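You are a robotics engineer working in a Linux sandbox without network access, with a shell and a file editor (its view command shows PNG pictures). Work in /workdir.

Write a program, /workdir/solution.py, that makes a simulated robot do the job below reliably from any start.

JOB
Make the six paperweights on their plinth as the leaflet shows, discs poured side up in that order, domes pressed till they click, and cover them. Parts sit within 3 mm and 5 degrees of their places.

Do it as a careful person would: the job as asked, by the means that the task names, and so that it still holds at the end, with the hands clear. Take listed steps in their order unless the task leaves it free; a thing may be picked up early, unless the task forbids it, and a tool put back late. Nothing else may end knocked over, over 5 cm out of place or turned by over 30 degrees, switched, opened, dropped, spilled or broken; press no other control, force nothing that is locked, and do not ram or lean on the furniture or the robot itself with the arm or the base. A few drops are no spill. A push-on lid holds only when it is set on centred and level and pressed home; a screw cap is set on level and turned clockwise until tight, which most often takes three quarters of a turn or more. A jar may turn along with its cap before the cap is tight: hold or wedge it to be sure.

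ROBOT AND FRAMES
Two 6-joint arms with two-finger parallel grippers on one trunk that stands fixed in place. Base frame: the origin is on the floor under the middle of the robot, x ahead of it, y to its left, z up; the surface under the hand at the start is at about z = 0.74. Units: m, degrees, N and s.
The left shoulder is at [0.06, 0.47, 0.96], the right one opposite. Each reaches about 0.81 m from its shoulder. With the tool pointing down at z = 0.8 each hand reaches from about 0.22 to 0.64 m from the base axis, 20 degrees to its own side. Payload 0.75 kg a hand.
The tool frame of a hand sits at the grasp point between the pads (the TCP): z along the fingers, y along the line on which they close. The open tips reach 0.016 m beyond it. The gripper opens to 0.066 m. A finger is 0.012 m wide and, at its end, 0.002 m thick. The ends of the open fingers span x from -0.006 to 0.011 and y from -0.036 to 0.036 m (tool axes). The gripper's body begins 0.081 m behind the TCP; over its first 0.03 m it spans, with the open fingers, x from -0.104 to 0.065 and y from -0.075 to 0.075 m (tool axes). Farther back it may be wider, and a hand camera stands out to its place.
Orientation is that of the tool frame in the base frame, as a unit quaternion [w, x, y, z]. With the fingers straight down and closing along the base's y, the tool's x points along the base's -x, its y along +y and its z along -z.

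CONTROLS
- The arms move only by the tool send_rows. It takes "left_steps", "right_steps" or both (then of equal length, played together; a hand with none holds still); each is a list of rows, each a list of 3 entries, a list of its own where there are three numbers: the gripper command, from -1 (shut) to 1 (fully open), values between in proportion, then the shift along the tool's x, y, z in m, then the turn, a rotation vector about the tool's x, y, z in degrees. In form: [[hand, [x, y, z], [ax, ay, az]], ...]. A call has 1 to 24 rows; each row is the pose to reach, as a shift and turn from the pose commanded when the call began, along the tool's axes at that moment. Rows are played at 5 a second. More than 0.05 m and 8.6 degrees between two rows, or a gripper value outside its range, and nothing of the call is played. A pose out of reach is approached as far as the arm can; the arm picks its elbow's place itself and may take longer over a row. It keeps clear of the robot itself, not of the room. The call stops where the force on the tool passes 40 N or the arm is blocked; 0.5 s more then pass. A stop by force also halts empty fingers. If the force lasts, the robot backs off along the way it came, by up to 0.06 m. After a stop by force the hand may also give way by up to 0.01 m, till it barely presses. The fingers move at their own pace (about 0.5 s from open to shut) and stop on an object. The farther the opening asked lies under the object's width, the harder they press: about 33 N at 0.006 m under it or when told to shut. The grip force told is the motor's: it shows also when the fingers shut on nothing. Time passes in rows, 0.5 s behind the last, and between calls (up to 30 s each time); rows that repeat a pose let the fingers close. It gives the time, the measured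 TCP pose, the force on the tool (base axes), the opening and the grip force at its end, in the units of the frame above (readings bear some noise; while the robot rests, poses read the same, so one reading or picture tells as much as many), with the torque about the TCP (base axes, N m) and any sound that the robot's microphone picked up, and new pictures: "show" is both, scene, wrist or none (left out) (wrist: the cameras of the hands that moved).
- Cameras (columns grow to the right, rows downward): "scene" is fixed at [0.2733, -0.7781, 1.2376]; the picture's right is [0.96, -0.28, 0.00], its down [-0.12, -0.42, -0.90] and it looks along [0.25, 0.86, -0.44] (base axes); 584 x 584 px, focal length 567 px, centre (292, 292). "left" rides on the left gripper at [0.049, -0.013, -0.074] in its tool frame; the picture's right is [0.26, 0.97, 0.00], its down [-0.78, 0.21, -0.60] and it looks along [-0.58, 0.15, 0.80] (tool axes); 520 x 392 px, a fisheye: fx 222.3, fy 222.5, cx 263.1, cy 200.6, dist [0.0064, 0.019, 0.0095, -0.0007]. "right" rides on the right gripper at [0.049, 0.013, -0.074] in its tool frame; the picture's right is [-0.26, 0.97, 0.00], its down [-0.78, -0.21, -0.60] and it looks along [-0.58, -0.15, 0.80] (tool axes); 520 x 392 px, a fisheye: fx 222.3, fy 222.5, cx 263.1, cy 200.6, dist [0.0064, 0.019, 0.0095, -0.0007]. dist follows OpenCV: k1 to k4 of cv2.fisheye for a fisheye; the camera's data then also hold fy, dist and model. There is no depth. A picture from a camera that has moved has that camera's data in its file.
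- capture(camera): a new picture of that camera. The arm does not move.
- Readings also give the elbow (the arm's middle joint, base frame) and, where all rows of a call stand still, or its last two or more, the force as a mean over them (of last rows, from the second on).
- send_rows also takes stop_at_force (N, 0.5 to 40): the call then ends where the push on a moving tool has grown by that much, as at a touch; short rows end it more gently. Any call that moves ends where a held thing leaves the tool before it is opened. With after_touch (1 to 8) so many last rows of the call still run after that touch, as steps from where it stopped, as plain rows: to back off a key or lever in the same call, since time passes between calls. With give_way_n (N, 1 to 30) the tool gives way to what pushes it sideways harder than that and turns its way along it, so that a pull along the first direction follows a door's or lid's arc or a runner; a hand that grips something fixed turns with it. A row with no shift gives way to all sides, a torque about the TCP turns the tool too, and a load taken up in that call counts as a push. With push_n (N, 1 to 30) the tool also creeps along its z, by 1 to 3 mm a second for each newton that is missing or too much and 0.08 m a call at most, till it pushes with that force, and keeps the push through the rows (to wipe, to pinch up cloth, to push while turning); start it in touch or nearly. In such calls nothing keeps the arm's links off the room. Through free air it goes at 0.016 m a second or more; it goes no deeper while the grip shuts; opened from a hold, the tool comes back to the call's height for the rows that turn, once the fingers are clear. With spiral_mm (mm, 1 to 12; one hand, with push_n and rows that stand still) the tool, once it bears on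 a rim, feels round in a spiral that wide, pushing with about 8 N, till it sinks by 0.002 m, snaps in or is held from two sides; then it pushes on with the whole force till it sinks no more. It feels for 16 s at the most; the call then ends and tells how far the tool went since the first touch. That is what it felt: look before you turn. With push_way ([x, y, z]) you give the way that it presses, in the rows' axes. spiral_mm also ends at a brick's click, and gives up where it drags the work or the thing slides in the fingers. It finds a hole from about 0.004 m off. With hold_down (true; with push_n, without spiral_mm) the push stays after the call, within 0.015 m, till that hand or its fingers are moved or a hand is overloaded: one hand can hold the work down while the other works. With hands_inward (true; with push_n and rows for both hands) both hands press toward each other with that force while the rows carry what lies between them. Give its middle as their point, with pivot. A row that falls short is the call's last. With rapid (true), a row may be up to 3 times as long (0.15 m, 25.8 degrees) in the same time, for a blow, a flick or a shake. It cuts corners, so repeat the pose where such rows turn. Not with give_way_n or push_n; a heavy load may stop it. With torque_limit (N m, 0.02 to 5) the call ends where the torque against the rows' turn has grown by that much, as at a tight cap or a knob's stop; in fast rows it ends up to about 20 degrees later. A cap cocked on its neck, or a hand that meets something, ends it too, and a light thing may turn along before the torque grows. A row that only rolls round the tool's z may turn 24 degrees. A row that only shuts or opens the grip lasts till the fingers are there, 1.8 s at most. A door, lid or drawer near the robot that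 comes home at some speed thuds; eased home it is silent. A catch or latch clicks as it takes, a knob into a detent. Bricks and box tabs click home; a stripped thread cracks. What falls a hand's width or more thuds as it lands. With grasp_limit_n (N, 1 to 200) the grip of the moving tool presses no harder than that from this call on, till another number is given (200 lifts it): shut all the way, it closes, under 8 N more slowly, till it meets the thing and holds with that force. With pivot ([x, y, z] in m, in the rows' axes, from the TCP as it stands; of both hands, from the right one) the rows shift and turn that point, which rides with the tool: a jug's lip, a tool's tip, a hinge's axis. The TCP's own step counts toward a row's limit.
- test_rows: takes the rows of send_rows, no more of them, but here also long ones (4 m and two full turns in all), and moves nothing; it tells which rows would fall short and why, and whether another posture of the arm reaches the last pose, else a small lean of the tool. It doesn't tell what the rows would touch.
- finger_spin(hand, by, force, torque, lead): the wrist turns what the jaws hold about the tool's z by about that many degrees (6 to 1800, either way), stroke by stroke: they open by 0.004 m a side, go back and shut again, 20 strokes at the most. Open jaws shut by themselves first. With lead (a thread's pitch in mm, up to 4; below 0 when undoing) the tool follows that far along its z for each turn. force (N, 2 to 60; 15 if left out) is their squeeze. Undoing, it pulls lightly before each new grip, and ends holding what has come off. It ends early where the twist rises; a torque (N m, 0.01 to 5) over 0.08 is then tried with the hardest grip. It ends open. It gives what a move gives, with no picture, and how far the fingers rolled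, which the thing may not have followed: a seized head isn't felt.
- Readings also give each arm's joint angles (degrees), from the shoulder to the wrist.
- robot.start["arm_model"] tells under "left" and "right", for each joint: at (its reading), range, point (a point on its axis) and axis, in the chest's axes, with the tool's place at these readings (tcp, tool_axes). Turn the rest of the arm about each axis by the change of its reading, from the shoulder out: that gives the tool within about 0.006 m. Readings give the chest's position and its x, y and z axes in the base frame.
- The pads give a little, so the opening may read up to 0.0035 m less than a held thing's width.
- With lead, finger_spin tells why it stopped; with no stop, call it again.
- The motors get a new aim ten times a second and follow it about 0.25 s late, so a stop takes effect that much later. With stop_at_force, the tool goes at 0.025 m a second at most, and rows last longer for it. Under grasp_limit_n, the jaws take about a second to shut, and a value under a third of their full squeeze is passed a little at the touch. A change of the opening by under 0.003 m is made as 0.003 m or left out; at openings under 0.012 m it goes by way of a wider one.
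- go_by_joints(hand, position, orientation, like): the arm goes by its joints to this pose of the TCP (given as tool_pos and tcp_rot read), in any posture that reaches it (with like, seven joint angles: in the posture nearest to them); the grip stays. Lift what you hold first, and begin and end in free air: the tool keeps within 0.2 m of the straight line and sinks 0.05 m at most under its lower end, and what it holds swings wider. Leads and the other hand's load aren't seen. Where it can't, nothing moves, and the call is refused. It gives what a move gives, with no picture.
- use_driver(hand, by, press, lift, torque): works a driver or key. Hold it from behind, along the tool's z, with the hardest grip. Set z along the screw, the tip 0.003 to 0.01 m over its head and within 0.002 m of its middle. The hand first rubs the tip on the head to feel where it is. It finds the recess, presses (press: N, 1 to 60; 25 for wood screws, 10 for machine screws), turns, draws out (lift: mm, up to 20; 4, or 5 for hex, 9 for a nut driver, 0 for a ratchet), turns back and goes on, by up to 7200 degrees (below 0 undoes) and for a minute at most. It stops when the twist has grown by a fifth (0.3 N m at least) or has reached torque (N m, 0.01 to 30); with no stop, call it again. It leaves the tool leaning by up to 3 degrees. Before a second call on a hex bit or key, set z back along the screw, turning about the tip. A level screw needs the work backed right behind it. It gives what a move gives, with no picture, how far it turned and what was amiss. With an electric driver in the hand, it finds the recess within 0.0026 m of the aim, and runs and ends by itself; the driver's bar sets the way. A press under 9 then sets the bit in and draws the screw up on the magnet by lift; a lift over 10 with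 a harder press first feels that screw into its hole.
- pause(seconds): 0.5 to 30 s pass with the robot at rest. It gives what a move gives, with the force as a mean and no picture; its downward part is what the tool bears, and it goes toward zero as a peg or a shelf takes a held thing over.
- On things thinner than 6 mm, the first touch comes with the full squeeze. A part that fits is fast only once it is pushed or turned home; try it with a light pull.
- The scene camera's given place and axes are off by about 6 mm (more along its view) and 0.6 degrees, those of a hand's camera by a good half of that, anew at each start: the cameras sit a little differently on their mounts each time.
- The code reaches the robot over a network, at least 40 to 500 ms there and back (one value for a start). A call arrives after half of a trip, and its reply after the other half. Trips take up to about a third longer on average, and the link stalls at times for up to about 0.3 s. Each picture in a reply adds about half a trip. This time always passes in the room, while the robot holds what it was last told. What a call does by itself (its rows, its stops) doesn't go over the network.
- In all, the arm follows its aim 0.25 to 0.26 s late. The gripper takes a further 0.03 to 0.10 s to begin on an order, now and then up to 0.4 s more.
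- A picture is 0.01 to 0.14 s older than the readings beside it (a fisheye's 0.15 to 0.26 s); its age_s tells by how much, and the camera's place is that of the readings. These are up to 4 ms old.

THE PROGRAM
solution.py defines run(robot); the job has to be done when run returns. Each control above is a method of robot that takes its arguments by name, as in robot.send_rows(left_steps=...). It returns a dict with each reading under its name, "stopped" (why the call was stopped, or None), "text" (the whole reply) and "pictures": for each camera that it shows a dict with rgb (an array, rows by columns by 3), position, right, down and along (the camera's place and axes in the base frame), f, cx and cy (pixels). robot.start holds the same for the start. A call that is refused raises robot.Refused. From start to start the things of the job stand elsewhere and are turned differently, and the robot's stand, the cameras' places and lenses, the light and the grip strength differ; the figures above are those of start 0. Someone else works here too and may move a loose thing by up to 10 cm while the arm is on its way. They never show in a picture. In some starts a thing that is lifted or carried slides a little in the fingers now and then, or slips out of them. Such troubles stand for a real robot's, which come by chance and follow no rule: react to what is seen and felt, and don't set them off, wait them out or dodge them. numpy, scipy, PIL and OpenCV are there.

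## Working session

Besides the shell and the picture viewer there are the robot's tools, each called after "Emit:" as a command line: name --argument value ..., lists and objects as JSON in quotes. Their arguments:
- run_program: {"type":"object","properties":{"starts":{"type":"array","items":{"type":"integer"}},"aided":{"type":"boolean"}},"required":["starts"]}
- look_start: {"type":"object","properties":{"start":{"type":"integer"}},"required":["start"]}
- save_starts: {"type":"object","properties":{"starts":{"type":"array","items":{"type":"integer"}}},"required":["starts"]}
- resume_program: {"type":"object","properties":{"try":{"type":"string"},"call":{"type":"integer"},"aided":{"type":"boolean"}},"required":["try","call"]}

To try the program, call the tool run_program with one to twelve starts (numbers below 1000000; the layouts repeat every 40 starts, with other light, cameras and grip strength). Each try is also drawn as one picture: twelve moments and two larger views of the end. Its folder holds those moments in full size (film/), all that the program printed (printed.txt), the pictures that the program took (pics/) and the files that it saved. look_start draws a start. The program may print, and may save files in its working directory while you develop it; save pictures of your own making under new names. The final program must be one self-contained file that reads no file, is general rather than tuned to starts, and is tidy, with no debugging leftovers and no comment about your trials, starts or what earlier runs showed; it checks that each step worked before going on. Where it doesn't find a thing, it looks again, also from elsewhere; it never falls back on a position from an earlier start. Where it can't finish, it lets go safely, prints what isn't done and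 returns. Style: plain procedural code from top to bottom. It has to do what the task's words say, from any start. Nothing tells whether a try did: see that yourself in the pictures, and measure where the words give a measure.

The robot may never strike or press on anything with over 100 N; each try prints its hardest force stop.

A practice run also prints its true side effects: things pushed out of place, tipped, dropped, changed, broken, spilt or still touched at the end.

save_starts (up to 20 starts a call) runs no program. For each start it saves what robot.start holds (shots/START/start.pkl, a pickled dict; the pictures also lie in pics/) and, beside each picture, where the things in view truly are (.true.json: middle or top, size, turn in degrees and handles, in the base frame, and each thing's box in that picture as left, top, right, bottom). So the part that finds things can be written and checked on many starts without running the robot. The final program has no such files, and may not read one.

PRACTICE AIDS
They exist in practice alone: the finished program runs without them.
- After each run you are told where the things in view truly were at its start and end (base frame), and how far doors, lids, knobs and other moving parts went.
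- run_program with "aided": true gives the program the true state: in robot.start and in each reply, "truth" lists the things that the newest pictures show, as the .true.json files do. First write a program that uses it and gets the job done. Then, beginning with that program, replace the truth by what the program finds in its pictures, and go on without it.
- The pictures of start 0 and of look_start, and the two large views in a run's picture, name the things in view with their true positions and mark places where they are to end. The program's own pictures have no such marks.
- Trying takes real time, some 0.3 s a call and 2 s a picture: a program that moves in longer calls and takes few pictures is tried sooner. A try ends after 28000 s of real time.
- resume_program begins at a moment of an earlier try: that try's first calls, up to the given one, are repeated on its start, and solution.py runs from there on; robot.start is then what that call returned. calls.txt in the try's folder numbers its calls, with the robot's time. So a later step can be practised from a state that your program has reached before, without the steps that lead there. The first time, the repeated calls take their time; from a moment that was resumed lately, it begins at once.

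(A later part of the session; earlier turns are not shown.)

```bash
cd /workdir; wc -l src/*.py; cat src/a_head.py src/b_kin.py
```

```text
  156 src/a_head.py
  118 src/b_kin.py
  150 src/c_vision.py
  163 src/d_plinth.py
  110 src/e_parts.py
  181 src/f_motion.py
  130 src/g_plinth_steps.py
  384 src/h_parts_steps.py
  178 src/i_cover.py
   47 src/j_run.py
 1617 total
"""Make six paperweights on their plinth, as the leaflet shows, and cover them.

The plinth is drawn to where both hands reach it upright, and serves as the gauge on which each arm
finds the errors of its joints. Every part is measured in the hand's camera before it is taken, again
in the hand over its place, and once more after it is let go. Lengths are in m, angles in degrees.
"""
import cv2
import numpy as np
from scipy import ndimage
from scipy.optimize import least_squares
from scipy.spatial.transform import Rotation

MM = 0.001
UP = np.array([0.0, 0.0, 1.0])
TABLE_Z, BOARD_Z, PLATE_Z = 0.740, 0.749, 0.765
TABLE_FROM = 0.197                               # the table's near edge
STAND_CLEARS = 0.266                             # from this x on, a hand gets down past the robot's stand
TRAVEL_Z = 0.835                                 # at this height the hand carries a part clear over the others
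FREE_AIR_Z = 0.85                                # above it, neither the hand nor its load touches anything
TIP = 16 * MM                                    # how far the fingertips reach beyond the TCP
FULL_OPENING = 66 * MM
PAD_X = 3 * MM                                   # the middle of the fingertips along the tool's x
FINGERTIPS = np.array([3.8 * MM, 0, TIP])        # where the shut fingers touch what is under them
# A finger in the tool's axes (mm), y counted from its pad: four corners about the tip, then the knuckle.
FINGER_OUTLINE = np.array([[-12.1, 2.4, -14], [-1.2, -0.6, 16], [8.9, -0.2, 16], [13.8, 16.2, -14],
                           [26, 25, -25], [32, 60, -35], [-10, 90, -75], [-40, 6, -70]])

PLATE_HALF = np.array([98.0, 65.0]) * MM         # the cream plate that holds the recesses
PLINTH_HALF = np.array([108.0, 75.0]) * MM
RECESS_RADIUS, RECESS_DEPTH, LEDGE_DEPTH = 22.1 * MM, 3.4 * MM, 10 * MM
COVER_HALF, COVER_WALL, COVER_HEIGHT = np.array([102.5, 69.5]) * MM, 3 * MM, 48.5 * MM
COVER_WEIGHT = 2.2                               # N
KNOB_Z = 58 * MM                                 # the underside of the cover's knob, over the cover's foot
# The leaflet's view from above, in the plinth's axes (x to the right, y to the back), in working order.
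PLACES = {'pink': (66, -33), 'blue': (0, -33), 'yellow': (-66, -33),
          'purple': (66, 33), 'orange': (0, 33), 'teal': (-66, 33)}
# The strips of the plate between two recesses, or a recess and its edge: their middle, direction and width (mm).
BRIDGES = ([((x, 0), 0, 22) for x in (-66, 0, 66)] + [((x, y), 0, 10) for x in (-66, 0, 66) for y in (-60, 60)]
           + [((x, y), 90, 22 if abs(x) < 66 else 10) for x in (-93, -33, 33, 93) for y in (-33, 33)])
HUES = {'pink': 328, 'blue': 220, 'yellow': 52, 'purple': 272, 'orange': 24, 'teal': 174}

# Round parts (mm): solids and hulls as (radius, bottom, top), and the circles that show as (radius, height).
SETTING_BODY = [(21.1, 0, 11.7), (18.1, 11.7, 18.6)]
SETTING_RIMS = [(21.1, 0), (21.1, 11.7), (18.1, 11.7), (18.1, 18.6), (15.9, 18.6)]
SHAPES = {
    'setting': dict(solids=SETTING_BODY, hull=SETTING_BODY, circles=SETTING_RIMS + [(15.9, 10)], bore=15.9),
    'filled': dict(solids=SETTING_BODY, hull=SETTING_BODY, circles=SETTING_RIMS, bore=15.9),
    'dome': dict(solids=[(21.25, 0, 10.5)], hull=[(21.5, 0, 11), (16, 11, 17), (10, 17, 22)],
                 circles=[(21.25, 0), (21.4, 10.5), (17.35, 11.05)]),
    'disc': dict(solids=[(15, 0, 7)], hull=[(15, 0, 7)], circles=[(14.8, 0), (14.8, 7)]),
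    'knob': dict(solids=[(6.5, -9, 0), (11, 0, 12)], hull=[(11, 0, 12)], circles=[(6.5, -9), (11, 0), (11, 12)]),
}
WIDTH = {'setting': 42 * MM, 'dome': 44 * MM, 'disc': 30 * MM, 'knob': 22 * MM}
CLEAR = {'setting': 0.38, 'dome': 0.4, 'disc': 0.54, 'knob': 0.4}       # how well a part's edges show, at the least
# For the search from above: between which radii (mm) a part's rims lie, how high on it, and on what level.
RIMS = {'setting': (15.5, 22, 12 * MM, 0.759), 'dome': (15.5, 22, 12 * MM, 0.759),
        'disc': (13.5, 16.5, 6 * MM, 0.759), 'knob': (9.5, 13.5, 7 * MM, 0.814)}
TIP_HEIGHT = {'setting': 6 * MM, 'dome': 3.5 * MM, 'disc': 4.3 * MM, 'knob': -MM}   # of the fingertips over its underside
SEAT_HEIGHT = {'setting': 0.0, 'disc': 10 * MM, 'dome': 12 * MM}       # over the floor of the recess
MOUTH_HEIGHT = {'setting': RECESS_DEPTH, 'disc': 18 * MM, 'dome': 18 * MM}   # where it would catch
# Stroke by stroke, how far (mm) a part is aimed past its seat and under that mouth.
STROKES = {'setting': [(3, 4), (5.5, 4.8), (8, 5.7)], 'disc': [(1, 1.5), (2.5, 1.5), (4, 1.5)],
           'dome': [(3, 5.5), (5, 8), (5, 10.5)]}
# Where it may be let go (mm): so far under the mouth and past the seat at the least, and so far off it at the most.
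READY = {'setting': (2.3, 0, 3.3), 'disc': (0.5, -1, 2.4), 'dome': (2.3, 0, 4.5)}
# A seated part: from what height (mm) it shows, by how much a level fit may fall short of a free one,
# and how far aside (mm), how high (mm) and how tilted it may look.
SEATED = {'setting': (3.4, 0.04, 3.3, 1.4, 4.5), 'disc': (6.5, 0.12, 4.5, 2.9, 8), 'dome': (-1, 0.04, 3.6, 3.9, 6.5)}
TIPPING = 10.0                                   # a part goes in tipped, so that its low edge finds the way

# Where a hand looks for loose parts; y counts toward its own side.
SEARCH_SPOTS = {'setting': [(0.46, 0.24), (0.59, 0.22), (0.5, 0.38)],
                'dome': [(0.46, 0.38), (0.59, 0.38), (0.5, 0.24)],
                'disc': [(0.46, 0.25), (0.56, 0.25), (0.46, 0.38)],
                'knob': [(0.6, 0.25), (0.6, 0.36), (0.48, 0.25)]}
WIDER_SEARCH = [(0.35, 0.28), (0.42, 0.1), (0.56, 0.08), (0.28, 0.12), (0.3, 0.4)]

JOINTS = [0, 1, 3, 4, 5, 6]                      # waist, shoulder, elbow, forearm roll, wrist pitch, wrist roll
UPPER_ARM, FOREARM, WRIST = 0.306, 0.300, 0.200
STRETCH = 0.962                                  # beyond it, the joints' friction reads as a hard push
SHOULDER_STOP = 80.0                             # the upper arm's largest angle from the vertical
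# How far a joint's aim has to lead it, turning up and turning down, and how that grows with its lever.
LEAD = np.array([[0.06, 0.34, -0.03, 0.14, 0.18, 0.18], [-0.16, 0.26, -0.75, -0.26, -0.11, -0.08]])
LEAD_PER_LEVER = np.array([[0, 1.5, 0, 0, 3.2, 0], [0, 4.4, 0, 0, 3.2, 0]])
STIFFNESS = np.array([38.0, 265.0, 227.0, 18.0, 37.0, 15.0])  # N m per radian


class Failed(Exception):
    """A step that could not be done."""


class Setback(Exception):
    """Something that calls for a new look and another try."""


class Slipped(Setback):
    """What was held has left the fingers."""


class BadGrip(Setback):
    """The held part has to be set down and taken anew."""


class PlinthMoved(Setback):
    """The plinth has to be looked for again."""


# ---------------------------------------------------------------- geometry

def turn(vector):
    """The rotation matrix of a rotation vector in radians."""
    return cv2.Rodrigues(np.asarray(vector, float))[0]


def turn_of(matrix):
    return Rotation.from_matrix(matrix).as_rotvec()


def yawed(angle):
    return turn(UP * np.radians(angle))


def yaw_of(matrix):
    return np.degrees(np.arctan2(matrix[1, 0], matrix[0, 0]))


def wrapped(angle, period=360.0):
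    return (angle + period / 2) % period - period / 2


def unit(vectors):
    return vectors / (np.linalg.norm(vectors, axis=-1, keepdims=True) + 1e-12)


def squared_up(columns):
    """The rotation matrix nearest to three roughly orthogonal axes."""
    u, _, vt = np.linalg.svd(np.array(columns, float).T)
    return u @ vt


def tilt_of(rot):
    return float(np.degrees(np.arccos(np.clip(rot[2, 2], -1, 1))))


def levelling(axis):
    """The least rotation that sets an axis upright."""
    return turn(unit(np.cross(axis, UP)) * np.arccos(np.clip(axis[2], -1, 1)))


def flat_distance(a, b):
    return float(np.hypot(a[0] - b[0], a[1] - b[1]))


def at_height(point, z):
    return np.array([point[0], point[1], z])


# ---------------------------------------------------------------- the arms' geometry

def make_arm(start, name):
    model = start['arm_model'][name]
    arm = dict(name=name, axis=unit(np.array(model['axis'], float))[JOINTS], point=np.array(model['point'])[JOINTS],
               zero=np.array(model['at'], float)[JOINTS], tcp=np.array(model['tcp']),
               tcp_axes=squared_up(model['tool_axes']), chest=np.array(start['chest position']),
               errors=np.zeros(6), lead=LEAD.copy(), load=np.zeros(6), grip=1.0, held=None, clicked=False, anchored=False,
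               sightings=[])
    arm['base'] = arm['chest'] + arm['point'][0]
    read_arm(arm, start)
    arm['aim'] = arm['joints'].copy()
    picture = start['pictures'][name]
    pos, rot = tool_pose(arm)
    arm['eye'] = rot.T @ (picture['position'] - pos)
    arm['eye_axes'] = rot.T @ squared_up([picture['right'], picture['down'], picture['along']])
    return arm


def chain(arm, joints):
    """The tool's position and rotation at these joint angles, and its motion per degree of each."""
    rot, pos, axes, points = np.eye(3), arm['chest'], [], []
    for axis, point, angle in zip(arm['axis'], arm['point'], joints - arm['zero']):
        axes.append(rot @ axis)
        points.append(rot @ point + pos)
        step = turn(axis * np.radians(angle))
        pos = pos + rot @ (point - step @ point)
        rot = rot @ step
    pos = pos + rot @ arm['tcp']
    return pos, rot @ arm['tcp_axes'], np.radians(np.hstack([np.cross(axes, pos - np.array(points)), axes]).T)


def solve_joints(arm, pos, rot, joints):
    """The joint angles near the given ones that put the tool at this pose."""
    for _ in range(40):
        now, axes, jacobian = chain(arm, joints)
        miss = np.r_[pos - now, turn_of(rot @ axes.T)]
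        if np.abs(miss).max() < 2e-6:
            break
        step = np.linalg.lstsq(jacobian, miss, rcond=None)[0]
        joints = joints + step / max(1.0, np.abs(step).max() / 15)
    return joints


def solve_point(arm, point, to, joints):
    """The joint angles that take a point of the tool to a place by the waist, shoulder and wrist pitch alone."""
    joints, used = joints.copy(), [0, 1, 4]
    for _ in range(6):
        pos, rot, jacobian = chain(arm, joints)
        moves = jacobian[:3] + np.cross(jacobian[3:].T, rot @ point).T
        joints[used] += np.linalg.solve(moves[:, used], to - pos - rot @ point)
    return joints


def read_arm(arm, reply):
    """Take the joint angles from a reply, refined by the tool's pose, since both are rounded."""
    name = arm['name']
    joints = np.array(reply[name + '_joint angles'])[JOINTS]
    pos, rot, jacobian = chain(arm, joints)
    told = Rotation.from_quat(np.roll(reply[name + '_tcp_rot'], -1)).as_matrix()
    miss = np.r_[reply[name + '_tool_pos'] - pos, turn_of(told @ rot.T), np.zeros(6)]
    noise = np.repeat([0.1 * MM, np.radians(0.05), 0.035, 0.035], 3)
    arm['joints'] = joints + np.linalg.lstsq(np.vstack([jacobian, np.eye(6)]) / noise[:, None], miss / noise, rcond=None)[0]
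    arm['opening'] = reply[name + '_opening']


def tool_pose(arm):
    """Where the tool truly is, as far as the errors of the joints are known."""
    return chain(arm, arm['joints'] + arm['errors'])[:2]


def bearing(arm, point):
    return np.degrees(np.arctan2(point[1] - arm['base'][1], point[0] - arm['base'][0]))


def outward(arm, point):
    return unit(at_height(point - arm['base'], 0))


def pointing_down(arm, point, roll=0.0, lean=0.0):
    """The tool's rotation over a point: the camera toward the shoulder, then rolled, then leaning outward."""
    return yawed(bearing(arm, point)) @ turn([0, -np.radians(lean), 0]) @ yawed(roll) @ np.diag([-1.0, 1.0, -1.0])


def gripping(arm, point, roll=0.0, lean=0.0):
    """Like pointing_down, but leaning about the line on which the fingers close, so that this stays level."""
    return yawed(roll) @ pointing_down(arm, point, 0.0, lean)


def attitude(arm, point, rot):
    """The roll and the lean for which pointing_down comes nearest to a rotation."""
    local = yawed(-bearing(arm, point)) @ rot @ np.diag([-1.0, 1.0, -1.0])
    return yaw_of(local), np.degrees(np.arcsin(-local[0, 2]))


def can_reach(arm, pos, rot, pitch=-90.0):
    """Whether the arm reaches a pose with the shoulder short of its stop and the wrist pitched down so far."""
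    wrist = pos - WRIST * rot[:, 2] - arm['chest'] - arm['point'][1]
    span = np.linalg.norm(wrist)
    if span > STRETCH * (UPPER_ARM + FOREARM):
        return False
    shoulder = np.arccos(wrist[2] / span) - np.arccos((UPPER_ARM ** 2 + span ** 2 - FOREARM ** 2) / (2 * UPPER_ARM * span))
    outward = unit(at_height(wrist, 0))
    forearm = unit(wrist - UPPER_ARM * (np.sin(shoulder) * outward + np.cos(shoulder) * UP))
    under = np.cross(np.cross(UP, outward), forearm)
    return np.degrees(shoulder) - arm['errors'][1] < SHOULDER_STOP and under @ rot[:, 2] >= np.sin(np.radians(pitch))


def least_lean(arm, point, roll=0.0):
    return next((lean for lean in range(50) if can_reach(arm, point, pointing_down(arm, point, roll, lean))), 50)



def within_reach(arm, pos, rot):
    """A position, drawn in toward the shoulder by as little as brings it within reach."""
    places = [pos - back * MM * outward(arm, pos) for back in range(0, 200, 2)]
    return next((place for place in places if can_reach(arm, place, rot)), pos)
```

```bash
cd /workdir; cat src/c_vision.py src/d_plinth.py
```

```text
# ---------------------------------------------------------------- pictures

def make_view(arm, picture):
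    """A picture with the best known place of its camera."""
    pos, rot = tool_pose(arm)
    view = dict(image=cv2.GaussianBlur(picture['rgb'].astype(np.float32), (0, 0), 0.6),
                focal=np.array([picture['f'], picture['fy']]), centre=np.array([picture['cx'], picture['cy']]),
                lens=np.r_[picture['dist'][::-1], 1.0], joints=arm['joints'].copy(), opening=arm['opening'],
                tool_pos=pos, tool_rot=rot, pos=pos + rot @ arm['eye'], rot=rot @ arm['eye_axes'])
    view['free'] = free_pixels(view, arm['held'])
    view['glare'] = cv2.erode((view['image'].min(2) > 238).astype(np.uint8), np.ones((3, 3), np.uint8))
    return view


def project(view, points):
    local = (points - view['pos']) @ view['rot']
    off_axis = np.hypot(local[..., 0], local[..., 1]) + 1e-9
    angle = np.minimum(np.arctan2(off_axis, local[..., 2]), 1.5)
    scale = angle * np.polyval(view['lens'], angle ** 2) / off_axis
    return local[..., :2] * scale[..., None] * view['focal'] + view['centre']


def sample(image, pixels, mode=cv2.INTER_LINEAR):
    grid = pixels.astype(np.float32)
    return cv2.remap(image, grid if grid.ndim == 3 else grid[None], None, mode)


def is_free(view, points):
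    return sample(view['free'], project(view, points), cv2.INTER_NEAREST).reshape(points.shape[:-1]) > 0


def free_pixels(view, held):
    """The mask of the pixels that show the room: within the lens's circle, past the fingers and what they hold."""
    free = np.zeros(view['image'].shape[:2], np.uint8)
    cv2.circle(free, tuple(int(c) for c in view['centre']), 240, 1, -1)
    free[:4] = free[-4:] = 0
    for side in (-1, 1):
        corners = (FINGER_OUTLINE * MM + [0, view['opening'] / 2, 0]) * [1, side, 1]
        outline = np.concatenate([np.linspace(a, b, 8) for a, b in zip(corners, np.roll(corners, -1, 0))])
        pixels = project(view, outline @ view['tool_rot'].T + view['tool_pos']).round().astype(np.int32)
        cv2.fillPoly(free, [pixels], 0)
        cv2.polylines(free, [pixels], True, 0, 7)
    if held:
        rings = [circle_edges((r + 2) * MM, z * MM, 24)[:, :3] for r, *heights in SHAPES[held['kind']]['hull'] for z in heights]
        pixels = project(view, (np.vstack(rings) @ held['rot'].T + held['pos']) @ view['tool_rot'].T + view['tool_pos'])
        cv2.fillConvexPoly(free, cv2.convexHull(pixels.round().astype(np.int32)), 0)
    return free


def top_view(view, centre, half, z, step=MM):
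    """The picture laid onto the level z: colours, what is seen of it, and each cell's place."""
    x, y = np.meshgrid(*[c + np.arange(-h, h, step) for c, h in zip(centre, half)], indexing='ij')
    cells = np.stack([x, y, np.full_like(x, z)], -1)
    return sample(view['image'], project(view, cells)), is_free(view, cells), cells


# An edge model has a row for each point: its place, the edge's direction, and 1 if the picture is
# brighter to the left of that direction as seen from above, -1 if darker, 0 if it may be either.

def line_edges(a, b, count, sign=0):
    a, b = np.asarray(a, float), np.asarray(b, float)
    points = a + (np.arange(count)[:, None] + 0.5) / count * (b - a)
    return np.c_[points, np.tile(unit(b - a), (count, 1)), np.full(count, sign)]


def circle_edges(radius, z, count, sign=0, centre=(0.0, 0.0)):
    angle = (np.arange(count) + 0.5) * 2 * np.pi / count
    c, s, none = np.cos(angle), np.sin(angle), np.zeros(count)
    return np.stack([centre[0] + radius * c, centre[1] + radius * s, none + z, -s, c, none, none + sign], 1)


def box_edges(half, z, counts, sign=0):
    corners = [np.r_[half * way, z] for way in ((-1, -1), (1, -1), (1, 1), (-1, 1))]
    return np.vstack([line_edges(corners[i], corners[(i + 1) % 4], counts[i % 2], sign) for i in range(4)])


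def edge_evidence(view, image, points, tangents, signs, reach, faint):
    """For each point, how much the picture looks like its edge at each quarter pixel across it."""
    pixels = project(view, points)
    along = unit(project(view, points + tangents * 0.1 * MM) - pixels)
    across = np.stack([along[:, 1], -along[:, 0]], 1)
    steps = np.arange(-4 * reach - 3, 4 * reach + 4) / 4
    grid = pixels[:, None] + steps[:, None] * across[:, None]
    strip = sum(sample(image, grid + k * along[:, None], cv2.INTER_CUBIC) for k in (-1, 0, 1)) / 3
    slope = (strip[:, 6:] - strip[:, :-6]).reshape(len(points), len(steps) - 6, -1) / 1.5
    slope = np.where(signs[:, None] == 0, np.sqrt((slope ** 2).mean(2)), np.maximum(0, slope.mean(2) * signs[:, None]))
    crest = ndimage.maximum_filter1d(slope, 13, axis=1) + 1e-6
    evidence = slope / (slope + faint) * (slope / crest) ** 3
    evidence[:, [0, -1]] = 0
    return pixels, across, evidence


def best_shift(evidence, gain, start, tries):
    """The change of the parameters, in standard deviations, that lays the most points on edges."""
    random = np.random.default_rng(0)
    weights, axes = np.linalg.eigh(gain.T @ gain / len(gain))
    rows = np.arange(len(gain)) * evidence.shape[1]
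    middle, last = evidence.shape[1] // 2, evidence.shape[1] - 1
    best = np.zeros((1, gain.shape[1]))
    for stride, blur in ((middle / 10, 1.0), (1.5, 0.7), (0.8, 0.4), (0.4, 0.25), (0.2, 0.25), (0.07, 0.25)):
        table = ndimage.gaussian_filter1d(evidence, 4 * blur, axis=1).ravel()
        width = 1 / np.sqrt(np.maximum(weights, 0) / stride ** 2 + 1 / min(1.2, stride) ** 2)
        count = tries if len(best) == 1 else tries // 4
        trial = best[np.arange(count) % len(best)] + random.standard_normal((count, len(width))) * width @ axes.T
        trial = np.vstack([best, trial])
        index = np.clip(trial @ (4 * gain.T) + (middle + 0.5), 0, last).astype(np.int32)
        score = 0.5 * table[index + rows].sum(1) - 0.5 * ((trial + start) ** 2).sum(1)
        best = trial[np.argsort(-score)[:30]]
    return best[0]


def fit_edges(view, model, pos, rot, spread, image=None, faint=4.0, tries=4000, masked=True):
    """Move an edge model till it lies on the picture's edges.

    model(pos, rot) gives the edges that can be seen at that pose. The rows of spread are the ways in
    which the pose may be off (turn and shift, base axes), each by one standard deviation.
    Gives the pose, how well its edges show (0 to 1), and how many of its points were in view.
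    """
    image = view['image'] if image is None else image
    state = np.zeros(len(spread))
    found = dict(pos=pos, rot=rot, quality=0.0, count=0)
    for most in (40, 6, 3):
        edges = model(found['pos'], found['rot'])
        arms, tangents = edges[:, :3] @ found['rot'].T, edges[:, 3:6] @ found['rot'].T
        keep = is_free(view, arms + found['pos']) if masked and len(edges) else np.ones(len(edges), bool)
        if keep.sum() < 12:
            return dict(found, quality=0.0, count=0)
        points, arms = arms[keep] + found['pos'], arms[keep]
        moves = np.cross(spread[:, None, :3], arms) + spread[:, None, 3:]
        slides = (project(view, points + 0.01 * moves) - project(view, points)) * 100
        reach = int(np.clip(2.5 * np.sqrt((slides ** 2).sum((0, 2)).mean()) + 2, 3, most))
        pixels, across, evidence = edge_evidence(view, image, points, tangents[keep], edges[keep, 6], reach, faint)
        gain = (slides * across).sum(2).T
        shift = best_shift(evidence, gain, state, tries if most > 6 else min(tries, 2400))
        state = state + shift
        index = np.clip(4 * (gain @ shift + reach) + 0.5, 0, 8 * reach).astype(int)
        change = state @ spread
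        telling = sample(view['glare'], pixels + across * (gain @ shift)[:, None], cv2.INTER_NEAREST)[0] == 0
        found = dict(pos=pos + change[3:], rot=turn(change[:3]) @ rot, count=int(telling.sum()),
                     quality=float(evidence[np.arange(len(points)), index] @ telling / max(telling.sum(), 1)))
    found['edges'] = edges[keep]  #DBG
    return found


def spread_of(turns, shifts, axes=np.eye(3)):
    """The spread of a pose from its errors about (degrees) and along (mm) the given axes."""
    rows = [np.r_[np.radians(t) * axis, 0, 0, 0] for t, axis in zip(turns, axes.T) if t]
    return np.array(rows + [np.r_[0, 0, 0, s * MM * axis] for s, axis in zip(shifts, axes.T) if s])


# ---------------------------------------------------------------- edge models

def crosses_cylinder(points, eye, radius, low, high):
    """Whether the lines from the points to the eye pass through an upright cylinder about the origin."""
    way = eye - points
    rise = np.maximum(way[:, 2], 1e-6)
    first, last = np.maximum((low - points[:, 2]) / rise, 0), np.minimum((high - points[:, 2]) / rise, 1)
    nearest = -(points[:, :2] * way[:, :2]).sum(1) / ((way[:, :2] ** 2).sum(1) + 1e-12)
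    closest = points[:, :2] + np.clip(nearest, first, last)[:, None] * way[:, :2]
    return (last > first) & (np.linalg.norm(closest, axis=1) < radius)


def in_sight(view, points, others):
    """Which points are not hidden by the given parts."""
    clear = np.ones(len(points), bool)
    for other in others:
        for radius, low, high in np.array(SHAPES[other['kind']]['hull']) * MM:
            clear &= ~crosses_cylinder((points - other['pos']) @ other['rot'], (view['pos'] - other['pos']) @ other['rot'],
                                       radius + 0.3 * MM, low, high + 0.3 * MM)
    return clear


def part_edges(kind, eye, count=44):
    """The circles and flanks of a round part that face an eye, all from the middle of its underside."""
    shape = SHAPES[kind]
    edges = [circle_edges(r * MM, z * MM, count) for r, z in shape['circles']]
    for radius, low, high in np.array(shape['solids']) * MM:
        if np.hypot(*eye[:2]) > 1.5 * radius:
            for way in (-1, 1):
                angle = np.arctan2(eye[1], eye[0]) + way * np.arccos(radius / np.hypot(*eye[:2]))
                x, y = radius * np.cos(angle), radius * np.sin(angle)
                edges.append(line_edges([x, y, low], [x, y, high], count // 14))
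    edges = np.vstack(edges)
    points, hidden = edges[:, :3], np.zeros(len(edges), bool)
    for radius, low, high in np.array(shape['solids']) * MM:
        hidden |= crosses_cylinder(points, eye, radius - 0.03 * MM, low, high - 0.03 * MM)
    if 'bore' in shape:
        mouth = points + (eye - points) * ((high - points[:, 2]) / (eye[2] - points[:, 2]))[:, None]
        inside = np.hypot(*points[:, :2].T) < (shape['bore'] + 0.1) * MM
        hidden[inside] = np.hypot(*mouth[inside, :2].T) > (shape['bore'] + 0.01) * MM
    return edges[~hidden]


def fit_part(view, kind, pos, rot, spread, others=(), above=-1.0, tries=6000, masked=True):
    """Fit a round part, less what other parts hide and what lies under a height on it."""
    def model(place, axes):
        edges = part_edges(kind, (view['pos'] - place) @ axes)
        return edges[in_sight(view, edges[:, :3] @ axes.T + place, others) & (edges[:, 2] > above)]
    return dict(fit_edges(view, model, pos, rot, spread, faint=4.0, tries=tries, masked=masked), kind=kind)


def slot_centre(colour):
    return np.r_[PLACES[colour], 0] * MM


def parts_on(pos, rot, made):
    """The parts that stand on the plinth; made lists, by colour, the kinds that are in place."""
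    return [dict(kind=kind, colour=colour, pos=pos + rot @ (slot_centre(colour) + (SEAT_HEIGHT[kind] - RECESS_DEPTH) * UP), rot=rot)
            for colour, kinds in made.items() for kind in kinds if kind != 'disc']


def fit_plinth(view, pos, rot, spread, made):
    """Fit the plate's edge and the rims of the recesses, less what the parts hide."""
    edges = np.vstack([box_edges(PLATE_HALF, 0, (56, 38), 1)] + [circle_edges(RECESS_RADIUS, 0, 36, -1, slot_centre(c)) for c in PLACES])

    def model(place, axes):
        return edges[in_sight(view, edges[:, :3] @ axes.T + place, parts_on(place, axes, made))]
    finished = sum(len(kinds) for kinds in made.values()) == 18       # the cover may then dim the plate
    return fit_edges(view, model, pos, rot, spread, view['image'].min(2), faint=2.5 if finished else 5.0, tries=16000)


# ---------------------------------------------------------------- finding the plinth

def sight_axes(view, point):
    """Axes whose z runs from the camera to a point."""
    along = unit(point - view['pos'])
    across = unit(np.cross(view['rot'][:, 1], along))
    return np.stack([across, np.cross(along, across), along], 1)


def facing(rot, yaw):
    """Of the two turns in which the plinth looks the same, the one nearer to a yaw."""
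    return rot if abs(wrapped(yaw_of(rot) - yaw)) <= 90 else rot @ yawed(180)


def speckle(view, fit):
    """How much the brightness varies along the border of a fitted plate: granite is speckled, wood is smooth."""
    ring = box_edges(PLATE_HALF + 4 * MM, -3.5 * MM, (56, 38))[:, :3] @ fit['rot'].T + fit['pos']
    brightness = sample(view['image'], project(view, ring))[0].mean(1)[is_free(view, ring)]
    return float(np.median(np.abs(np.diff(brightness)))) if len(brightness) > 30 else 0.0


def search_plinth(view, last_yaw, made):
    """Look all over the table's middle for a bright plate with a darker border; gives the best fit, or None."""
    step = 3 * MM
    colours, seen, cells = top_view(view, (0.46, 0.02), (0.32, 0.3), PLATE_Z, step)
    pale, seen = colours.min(2) * seen, seen.astype(np.float32)
    grid = np.stack(np.meshgrid(*[np.arange(-48, 49) * step] * 2, indexing='ij'), -1)
    guesses = []
    for yaw in range(0, 180, 5):
        beyond = (np.abs(grid @ yawed(yaw)[:2, :2]) - PLATE_HALF).max(2)
        means = []
        for zone in ((beyond < -4 * MM) & (beyond > -25 * MM), (beyond > 3 * MM) & (beyond < 14 * MM)):
            kernel = zone.astype(np.float32) / zone.sum()
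            share = cv2.filter2D(seen, -1, kernel, borderType=cv2.BORDER_CONSTANT)
            means.append(cv2.filter2D(pale, -1, kernel, borderType=cv2.BORDER_CONSTANT) / (share + 1e-3))
        score = (means[0] - means[1]) * np.minimum(share, 0.7)
        spot = np.unravel_index(score.argmax(), score.shape)
        guesses.append((score[spot], yaw, cells[spot]))
    tried, fits = [], []
    for _, yaw, pos in sorted(guesses, key=lambda guess: -guess[0]):
        if len(tried) < 4 and all(flat_distance(pos, p) > 0.02 or abs(wrapped(yaw - y, 180)) > 12 for p, y in tried):
            tried.append((pos, yaw))
            spread = np.vstack([spread_of([4, 4, 4], [0, 0, 0]), spread_of([0, 0, 0], [5, 5, 16], sight_axes(view, pos))])
            fits.append(fit_plinth(view, pos, facing(yawed(yaw), last_yaw), spread, made))
    note('search', [(f['quality'], f['count'], speckle(view, f)) for f in fits])  #DBG
    fits = [fit for fit in fits if fit['quality'] > 0.4 and fit['count'] > 90 and speckle(view, fit) > 2.8]
    return max(fits, key=lambda fit: fit['quality'] * np.sqrt(fit['count'] * min(speckle(view, fit), 8)), default=None)


# ---------------------------------------------------------------- calibration

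def calibrate_eye(arm, views):
    """Find where the camera sits on the hand, from the outline of the open fingers."""
    corners = FINGER_OUTLINE[:4] * MM + [0, views[0]['opening'] / 2, 0]
    edges = np.vstack([line_edges(corners[i] * [1, side, 1], corners[i + 1] * [1, side, 1], count, side)
                       for side in (-1, 1) for i, count in enumerate((14, 8, 14))])
    view = views[0]
    fit = fit_edges(view, lambda pos, rot: edges, view['tool_pos'], view['tool_rot'],
                    spread_of([0.15, 0.15, 0.15], [3.5, 3.5, 3.5]), np.max([v['image'] for v in views], 0),
                    faint=10.0, tries=30000, masked=False)
    note('eye', arm['name'], fit['quality'], view['tool_rot'].T @ (fit['pos'] - view['tool_pos']) / MM)  #DBG
    if fit['quality'] > 0.45:
        arm['eye'] = view['tool_rot'].T @ (view['pos'] - fit['pos'])
    return fit['quality'] > 0.45


def record_sighting(arm, view, fit, stand):
    """Keep where the plate's corners lay for the camera; stand tells apart the plinth's places."""
    corners = np.array([[x * PLATE_HALF[0], y * PLATE_HALF[1], 0] for x in (-1, 1) for y in (-1, 1)]) * 0.7
    arm['sightings'].append(dict(joints=view['joints'], stand=stand, corners=corners,
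                                 seen=(corners @ fit['rot'].T + fit['pos'] - view['pos']) @ view['rot'],
                                 pose=np.r_[fit['pos'][:2] / MM, yaw_of(fit['rot'])]))


def calibrate_joints(arm):
    """Find the joints' errors that make all sightings agree on a level plate; gives its latest pose."""
    stands = {s['stand']: s['pose'] for s in arm['sightings']}

    def misses(x):
        poses = dict(zip(stands, x[5:].reshape(-1, 3)))
        out = [x[:5] / 3.0]
        for s in arm['sightings']:
            pos, rot, _ = chain(arm, s['joints'] + np.r_[0, x[:5]])
            plate = s['corners'] @ yawed(poses[s['stand']][2]).T + np.r_[poses[s['stand']][:2] * MM, PLATE_Z]
            out.append(((s['seen'] @ arm['eye_axes'].T + arm['eye']) @ rot.T + pos - plate).ravel() / (2 * MM))
        return np.concatenate(out)
    answer = least_squares(misses, np.r_[arm['errors'][1:], np.ravel(list(stands.values()))], loss='soft_l1')
    x = answer.x
    note('joints', arm['name'], x[:5], x[-3:], 'rms', np.sqrt((answer.fun[5:].reshape(-1, 12) ** 2).mean(1)) * 2)  #DBG
    arm['errors'] = np.r_[0, x[:5]]
    return np.r_[x[-3:-1] * MM, PLATE_Z], yawed(x[-1])
```

```bash
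cd /workdir; cat src/e_parts.py src/f_motion.py
```

```text
# ---------------------------------------------------------------- finding the round parts

def colours_at(view, fit, radius, z, near_side=False):
    """The colours on a circle of a fitted part, as far as they are in view."""
    ring = circle_edges(radius * MM, z * MM, 36)[:, :3] @ fit['rot'].T
    keep = is_free(view, ring + fit['pos'])
    if near_side:
        keep &= unit(at_height(view['pos'] - fit['pos'], 0)) @ ring.T > 0.3 * radius * MM
    return sample(view['image'], project(view, ring + fit['pos']))[0][keep]


def warmth(colours):
    """About 0 for steel, 0.4 for wood and 1 for brass."""
    return np.log((colours[..., 0] + 8) / (colours[..., 2] + 8))


def name_part(view, fit):
    """What a fitted round thing is, by its colours: a setting, a dome, a disc's colour, the cover's knob, or None."""
    if fit['kind'] == 'knob':
        colours = np.vstack([colours_at(view, fit, r, 12) for r in (5, 9)] + [colours_at(view, fit, 11, 6, True)])
        fit['tone'] = np.percentile(warmth(colours), [30, 70]) if len(colours) else 0  #DBG
        return 'knob' if len(colours) > 40 and np.percentile(warmth(colours), 70) > 0.7 else None
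    if fit['kind'] == 'disc':
        colours = np.vstack([colours_at(view, fit, r, 7) for r in (5, 9, 12.5)] + [colours_at(view, fit, 15, 4.5, True)])
        if len(colours) < 40:
            return None
        hue, saturation, _ = cv2.cvtColor(np.clip(colours[None], 0, 255) / 255, cv2.COLOR_RGB2HSV)[0].T
        vivid = saturation >= np.percentile(saturation, 70)
        mean = (saturation * np.exp(1j * np.radians(hue)))[vivid].mean()
        fit['tone'] = (np.degrees(np.angle(mean)) % 360, abs(mean))  #DBG
        return min(HUES, key=lambda c: abs(wrapped(np.degrees(np.angle(mean)) - HUES[c]))) if abs(mean) > 0.2 else None
    ring = np.vstack([colours_at(view, fit, 20, 11.5), colours_at(view, fit, 21.3, 8, True)])
    middle = np.vstack([colours_at(view, fit, r, 15) for r in (7, 13)])
    if min(len(ring), len(middle)) < 16:
        return None
    fit['tone'] = (np.percentile(warmth(ring), 70), np.median(warmth(middle)))  #DBG
    if np.percentile(1 - (ring[:, 2] + 8) / (ring[:, 1] + 8), 70) > 0.33 and np.percentile(warmth(ring), 70) > np.median(warmth(middle)) + 0.33:
        return 'dome'
    return 'setting' if np.median(warmth(middle)) < 0.27 else None


def round_spots(view, centre, radii, z):
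    """The places on a level about which edges run in circles between two radii (mm), the clearest first."""
    step = 1.25 * MM
    colours, seen, cells = top_view(view, centre, (0.2, 0.2), z, step)
    colours = cv2.GaussianBlur(colours, (0, 0), 0.8)
    slope = cv2.Sobel(colours, -1, 0, 1) / 8 + 1j * cv2.Sobel(colours, -1, 1, 0) / 8
    doubled = (slope ** 2).mean(2) / ((np.abs(slope) ** 2).mean(2) + 6) * seen
    grid = np.add.outer(np.arange(-20, 21), 1j * np.arange(-20, 21)) * step / MM
    ring = (np.abs(grid) >= radii[0]) & (np.abs(grid) <= radii[1])
    kernel = ring * np.exp(2j * np.angle(grid)) / ring.sum()
    score = sum(cv2.filter2D(np.float32(part(doubled)), -1, np.float32(part(kernel))) for part in (np.real, np.imag))
    peaks = (score == ndimage.maximum_filter(score, 25)) & (score > 0.22)
    return cells[peaks][np.argsort(-score[peaks])[:20]]


def fit_tipped(view, level, place):
    """Fit a part anew as if it leant on something, to any side, with its rim where a level fit has it."""
    fits, rim = [], RIMS[level['kind']][2]
    for side in range(0, 360, 60):
        rot, tilts = turn(np.radians(18) * yawed(side)[:, 0]), spread_of([7, 7, 0], [0, 0, 0])
        tilts[:, 3:] = np.cross(rim * rot[:, 2], tilts[:, :3])
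        fits.append(fit_part(view, level['kind'], level['pos'] + rim * (UP - rot[:, 2]), rot, np.vstack([tilts, place]), tries=12000))
    return fits


def busyness(view, fit):
    """How mottled the ground round a fitted part is, from 0 to 1. On a mottled ground, any model finds edges."""
    ring = circle_edges(WIDTH[fit['kind']] / 2 + 8 * MM, 0, 40)[:, :3] + fit['pos']
    colours = sample(view['image'], project(view, ring))[0][is_free(view, ring) & in_sight(view, ring, [fit])]
    steps = np.abs(np.diff(np.log(colours + 8), axis=0)).max(1)
    return float(np.clip((np.median(steps) - 0.07) / 0.07, 0, 1)) if len(steps) > 8 else 0.0


def measure_part(view, kind, pos, rot, doubt, tries=6000, slack=2.5, thorough=False):
    """Fit and name a part, level if that explains the picture, or else tilted. Its place is least sure along doubt."""
    place = np.vstack([spread_of([0, 0, 0], [slack, slack, 1.5]), np.r_[0, 0, 0, doubt]])
    level, *tilted = [fit_part(view, kind, pos, axes, np.vstack([spread_of([tilt, tilt, 0], [0, 0, 0]), place]), tries=count)
                      for axes, tilt, count in ((np.eye(3), 1, tries), (rot, 12, 2 * tries))]
    if thorough and level['quality'] < CLEAR[kind] + 0.12:
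        tilted += fit_tipped(view, level, place)
    fit = max(tilted, key=lambda fit: fit['quality'])
    fit = fit if fit['quality'] > level['quality'] + 0.04 else level
    return dict(fit, name=name_part(view, fit), quality=fit['quality'] - 0.2 * busyness(view, fit),
                doubt=unit(fit['pos'] - view['pos']) * np.linalg.norm(doubt))


def is_clear(fit, margin=0.0):
    """Whether a fit shows a part of its kind clearly enough to believe it."""
    named = fit['name'] in HUES if fit['kind'] == 'disc' else fit['name'] == fit['kind']
    return named and fit['count'] > 30 and fit['quality'] > CLEAR[fit['kind']] + margin


def is_on(plinth, point, margin=0.0):
    return (np.abs((point - plinth[0]) @ plinth[1])[:2] < PLINTH_HALF + margin).all()


def find_parts(view, centre, kind, plinth):
    """Fit a part of a kind to every round thing that a picture shows about a place."""
    *radii, rim, level = RIMS[kind]
    fits = []
    for spot in round_spots(view, centre, radii, level):
        sight = unit(spot - view['pos'])
        raised = spot + sight * (0.012 if kind == 'knob' else 0.009 + rim) / sight[2]
        pos = (raised if is_on(plinth, raised) else spot) - rim * UP
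        doubt, tries, slack = (10, 9000, 4.0) if kind == 'knob' else (7, 3000, 2.5)
        fits.append(measure_part(view, kind, pos, np.eye(3), doubt * MM * sight, tries, slack))
    return [fit for fit in fits if fit['name'] and fit['count'] > 30]

# ---------------------------------------------------------------- moving

def steps_between(arm, first, last):
    """Joint aims that lead from one to another, no farther apart than a row may step."""
    (pos, rot, _), (to, axes, _) = chain(arm, first), chain(arm, last)
    if np.linalg.norm(to - pos) < 0.046 and np.linalg.norm(turn_of(rot.T @ axes)) < 0.14:
        return [last]
    return steps_between(arm, first, (first + last) / 2) + steps_between(arm, (first + last) / 2, last)


def play(robot, arm, aims, grip=None, look=False, **options):
    """Send joint aims to the arm as rows. Gives the last reply."""
    arm['grip'] = arm['grip'] if grip is None else float(np.clip(grip, -1, 1))
    steps = [arm['aim']]
    for aim in aims + [aims[-1]] * 2 * look:
        steps += steps_between(arm, steps[-1], aim)
    for first in range(1, len(steps), 24):
        pos, rot, _ = chain(arm, arm['aim'])
        poses = [chain(arm, aim) for aim in steps[first:first + 24]]
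        rows = [[arm['grip'], (rot.T @ (to - pos)).tolist(), np.degrees(turn_of(rot.T @ axes)).tolist()] for to, axes, _ in poses]
        show = 'wrist' if look and first + 24 >= len(steps) else 'none'
        reply = robot.send_rows(**{arm['name'] + '_steps': rows}, show=show, **options)
        read_arm(arm, reply)
        arm['aim'] = steps[first + len(rows) - 1]
        trace(arm, reply)  #DBG
        arm['clicked'] |= 'snap' in reply['text'] or 'click' in reply['text']
        if reply['stopped']:
            arm.update(aim=arm['joints'].copy(), load=np.zeros(6), anchored=False)
            break
    if arm['held'] and (arm['opening'] < arm['held']['width'] - 6 * MM or 'left the tool' in str(reply['stopped'])):
        arm['held'] = None
        raise Slipped('a part slipped from the fingers')
    return reply


def anchor(robot, arm):
    """Command the arm's aim outright. Rows count from the commanded pose, which is not known at first or after a stop."""
    pos, rot, _ = chain(arm, arm['aim'])
    try:
        reply = robot.go_by_joints(hand=arm['name'], position=pos.tolist(), like=np.insert(arm['aim'], 2, 0.0).tolist(),
                                   orientation=np.roll(Rotation.from_matrix(rot).as_quat(), 1).tolist())
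    except robot.Refused:
        note('ANCHOR REFUSED')  #DBG
        return
    note('ANCHOR', arm['name'], np.array(reply[arm['name'] + '_joint angles'])[JOINTS] - arm['joints'])  #DBG
    read_arm(arm, reply)
    trace(arm, reply)  #DBG
    arm['anchored'] = not reply['stopped']


def leads_at(arm, joints):
    return arm['lead'] + LEAD_PER_LEVER * np.degrees(chain(arm, joints)[2][2])


def relax(robot, arm, look=False):
    """Take the push off the tool where it stands, so that it does not spring forward when it lets go."""
    arm['load'] = np.zeros(6)
    return play(robot, arm, [arm['joints'] + leads_at(arm, arm['joints']).mean(0)] * 2, look=look)


def follow(robot, arm, path, grip=None, look=False, push=None):
    """Lead the joints along a path of readings, each aimed ahead by what its friction holds back.

    With push, the tool is in touch with something and is to bear on it with that force (N, base axes).
    In free air, what the joints miss corrects their leads; a wide miss means that a row fell short.
    """
    if not arm['anchored'] and tool_pose(arm)[0][2] > FREE_AIR_Z:
        anchor(robot, arm)
    force = (0 * UP if push is None else push) + COVER_WEIGHT * UP * bool(arm['held'] and arm['held']['kind'] == 'knob')
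    load = np.degrees(np.degrees(force @ chain(arm, path[-1])[2][:3]) / STIFFNESS)
    aim, last, way, aims = arm['aim'] - arm['load'], arm['joints'], np.zeros(6), []
    run = np.zeros(6)  #DBG
    for index, joints in enumerate(path):
        moving = np.abs(joints - last) > 0.03
        run = np.where(moving & (np.sign(joints - last) != way), 0, run) + np.abs(joints - last) * moving  #DBG
        way, last = np.where(moving, np.sign(joints - last), way), np.where(moving, joints, last)
        aim = np.where(moving, joints + np.where(way > 0, *leads_at(arm, joints)), aim)
        aims.append(aim + arm['load'] + (load - arm['load']) * min(1, (index + 1) / min(3, len(path))))
    arm['load'] = load
    reply = play(robot, arm, aims, grip, look)
    miss = arm['joints'] - path[-1]
    if push is None:
        if reply['stopped']:
            raise Setback('the arm was stopped on its way')
        if np.abs(miss).max() > 1.7:
            note('DRIFT', miss)  #DBG
            arm['anchored'] = False
        else:
            arm['lead'] = arm['lead'] - 0.3 * np.clip(miss, -0.6, 0.6) * [way > 0, way < 0]
    keep('move', hand=arm['name'], joints=arm['joints'], aim=arm['aim'], way=way, run=run, free=push is None, anchored=arm['anchored'], cover=bool(np.any(force)), opening=arm['opening'], step=path[-1] - path[max(-3, -len(path))])  #DBG
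    note('   miss', miss, (chain(arm, arm['joints'])[0] - chain(arm, path[-1])[0]) @ yawed(bearing(arm, tool_pose(arm)[0])) / MM)  #DBG
    return reply


def path_through(arm, poses, stride):
    """Joint readings along straight lines through true tool poses, slowing toward the end."""
    pos, rot = tool_pose(arm)
    joints, path = arm['joints'] + arm['errors'], []
    for index, (to, axes) in enumerate(poses):
        twist = turn_of(axes @ rot.T)
        count = int(max(1, np.ceil(np.linalg.norm(to - pos) / stride), np.ceil(np.linalg.norm(twist) / 0.11)))
        shares = list(np.arange(1, count + 1) / count)
        if index == len(poses) - 1:
            shares[-1:] = [1 - 0.45 / count, 1 - 0.15 / count, 1]
        for share in shares:
            joints = solve_joints(arm, pos + share * (to - pos), turn(share * twist) @ rot, joints)
            path.append(joints - arm['errors'])
        pos, rot = to, axes
    return path


def move(robot, arm, poses, grip=None, look=False, stride=0.03, push=None):
    return follow(robot, arm, path_through(arm, poses, stride), grip, look, push)


def ease(robot, arm, point, to, look=False, push=None):
    """Take a point of the tool a short way. The elbow, which moves in jerks, stays."""
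    step = solve_point(arm, point, to, arm['joints'] + arm['errors']) - arm['errors'] - arm['joints']
    return follow(robot, arm, [arm['joints'] + share * step for share in (0.3, 0.6, 0.85, 1.0)], look=look, push=push)


def settle(robot, arm, point, to, slack):
    """Ease a point of the tool to a place till it is within the slack: outward, sideways and in height (mm)."""
    for _ in range(5):
        pos, rot = tool_pose(arm)
        if (np.abs((pos + rot @ point - to) @ yawed(bearing(arm, to))) < np.array(slack) * MM).all():
            break
        ease(robot, arm, point, to)


def travel(robot, arm, pos, rot, grip=None, look=False, height=TRAVEL_Z):
    """Go to a pose, by way of a safe height unless it is close by. The wrist rolls the way that keeps it in its range."""
    now, axes = tool_pose(arm)
    if not arm['anchored'] and now[2] < FREE_AIR_Z:
        move(robot, arm, [(within_reach(arm, at_height(now, FREE_AIR_Z + 0.015), axes), axes)], push=0 * UP)
        now, axes = tool_pose(arm)
    z = max(height * (flat_distance(now, pos) > 0.02), min(now[2], pos[2]))
    first, last = within_reach(arm, at_height(now, max(z, now[2])), axes), within_reach(arm, at_height(pos, max(z, pos[2])), rot)
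    (roll, lean), (new_roll, new_lean) = attitude(arm, now, axes), attitude(arm, pos, rot)
    count = int(max(1, np.ceil(flat_distance(now, pos) / 0.06), np.ceil(abs(new_roll - roll) / 40)))
    poses = [(first, axes)] if now[2] < z - 2 * MM else []
    for share in np.arange(1, count) / count:
        point = first + share * (last - first)
        between = roll + share * (new_roll - roll)
        slant = max(lean + share * (new_lean - lean), least_lean(arm, point, between))
        poses.append((point, pointing_down(arm, point, between, slant)))
    return move(robot, arm, poses + [(last, rot)] * bool(pos[2] < z - MM) + [(pos, rot)], grip, look)


def set_opening(robot, arm, opening, look=False, **options):
    return play(robot, arm, [arm['aim']] * 2, grip_for(opening), look, **options)


def grip_for(opening):
    return 2 * opening / FULL_OPENING - 1


def view_of(robot, arm, reply):
    """The picture that came with a reply, or else a new one."""
    picture = reply['pictures'].get(arm['name']) or robot.capture(camera=arm['name'])['pictures'][arm['name']]
    view = dict(make_view(arm, picture), reply=reply)
    keep_view(arm, view, picture, reply)  #DBG
    return view


def look_at(robot, arm, point, distance, lean=0.0, roll=0.0, ahead=5.0):
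    """Take a picture with a point in the clear part of it, below the fingers."""
    sight = np.array([-np.sin(np.radians(ahead)), 0, np.cos(np.radians(ahead))])
    for slant in np.arange(lean, 60, 4):
        rot = pointing_down(arm, point, roll, slant)
        pos = point - rot @ (arm['eye'] + distance * sight)
        if can_reach(arm, pos, rot):
            break
    return view_of(robot, arm, travel(robot, arm, pos, rot, None if arm['held'] else 1.0, look=True, height=0.86))


def park(robot, arm):
    pos = at_height(arm['base'] + [0.26, 0, 0], 0.98)
    travel(robot, arm, pos, pointing_down(arm, pos), height=0.93)
```

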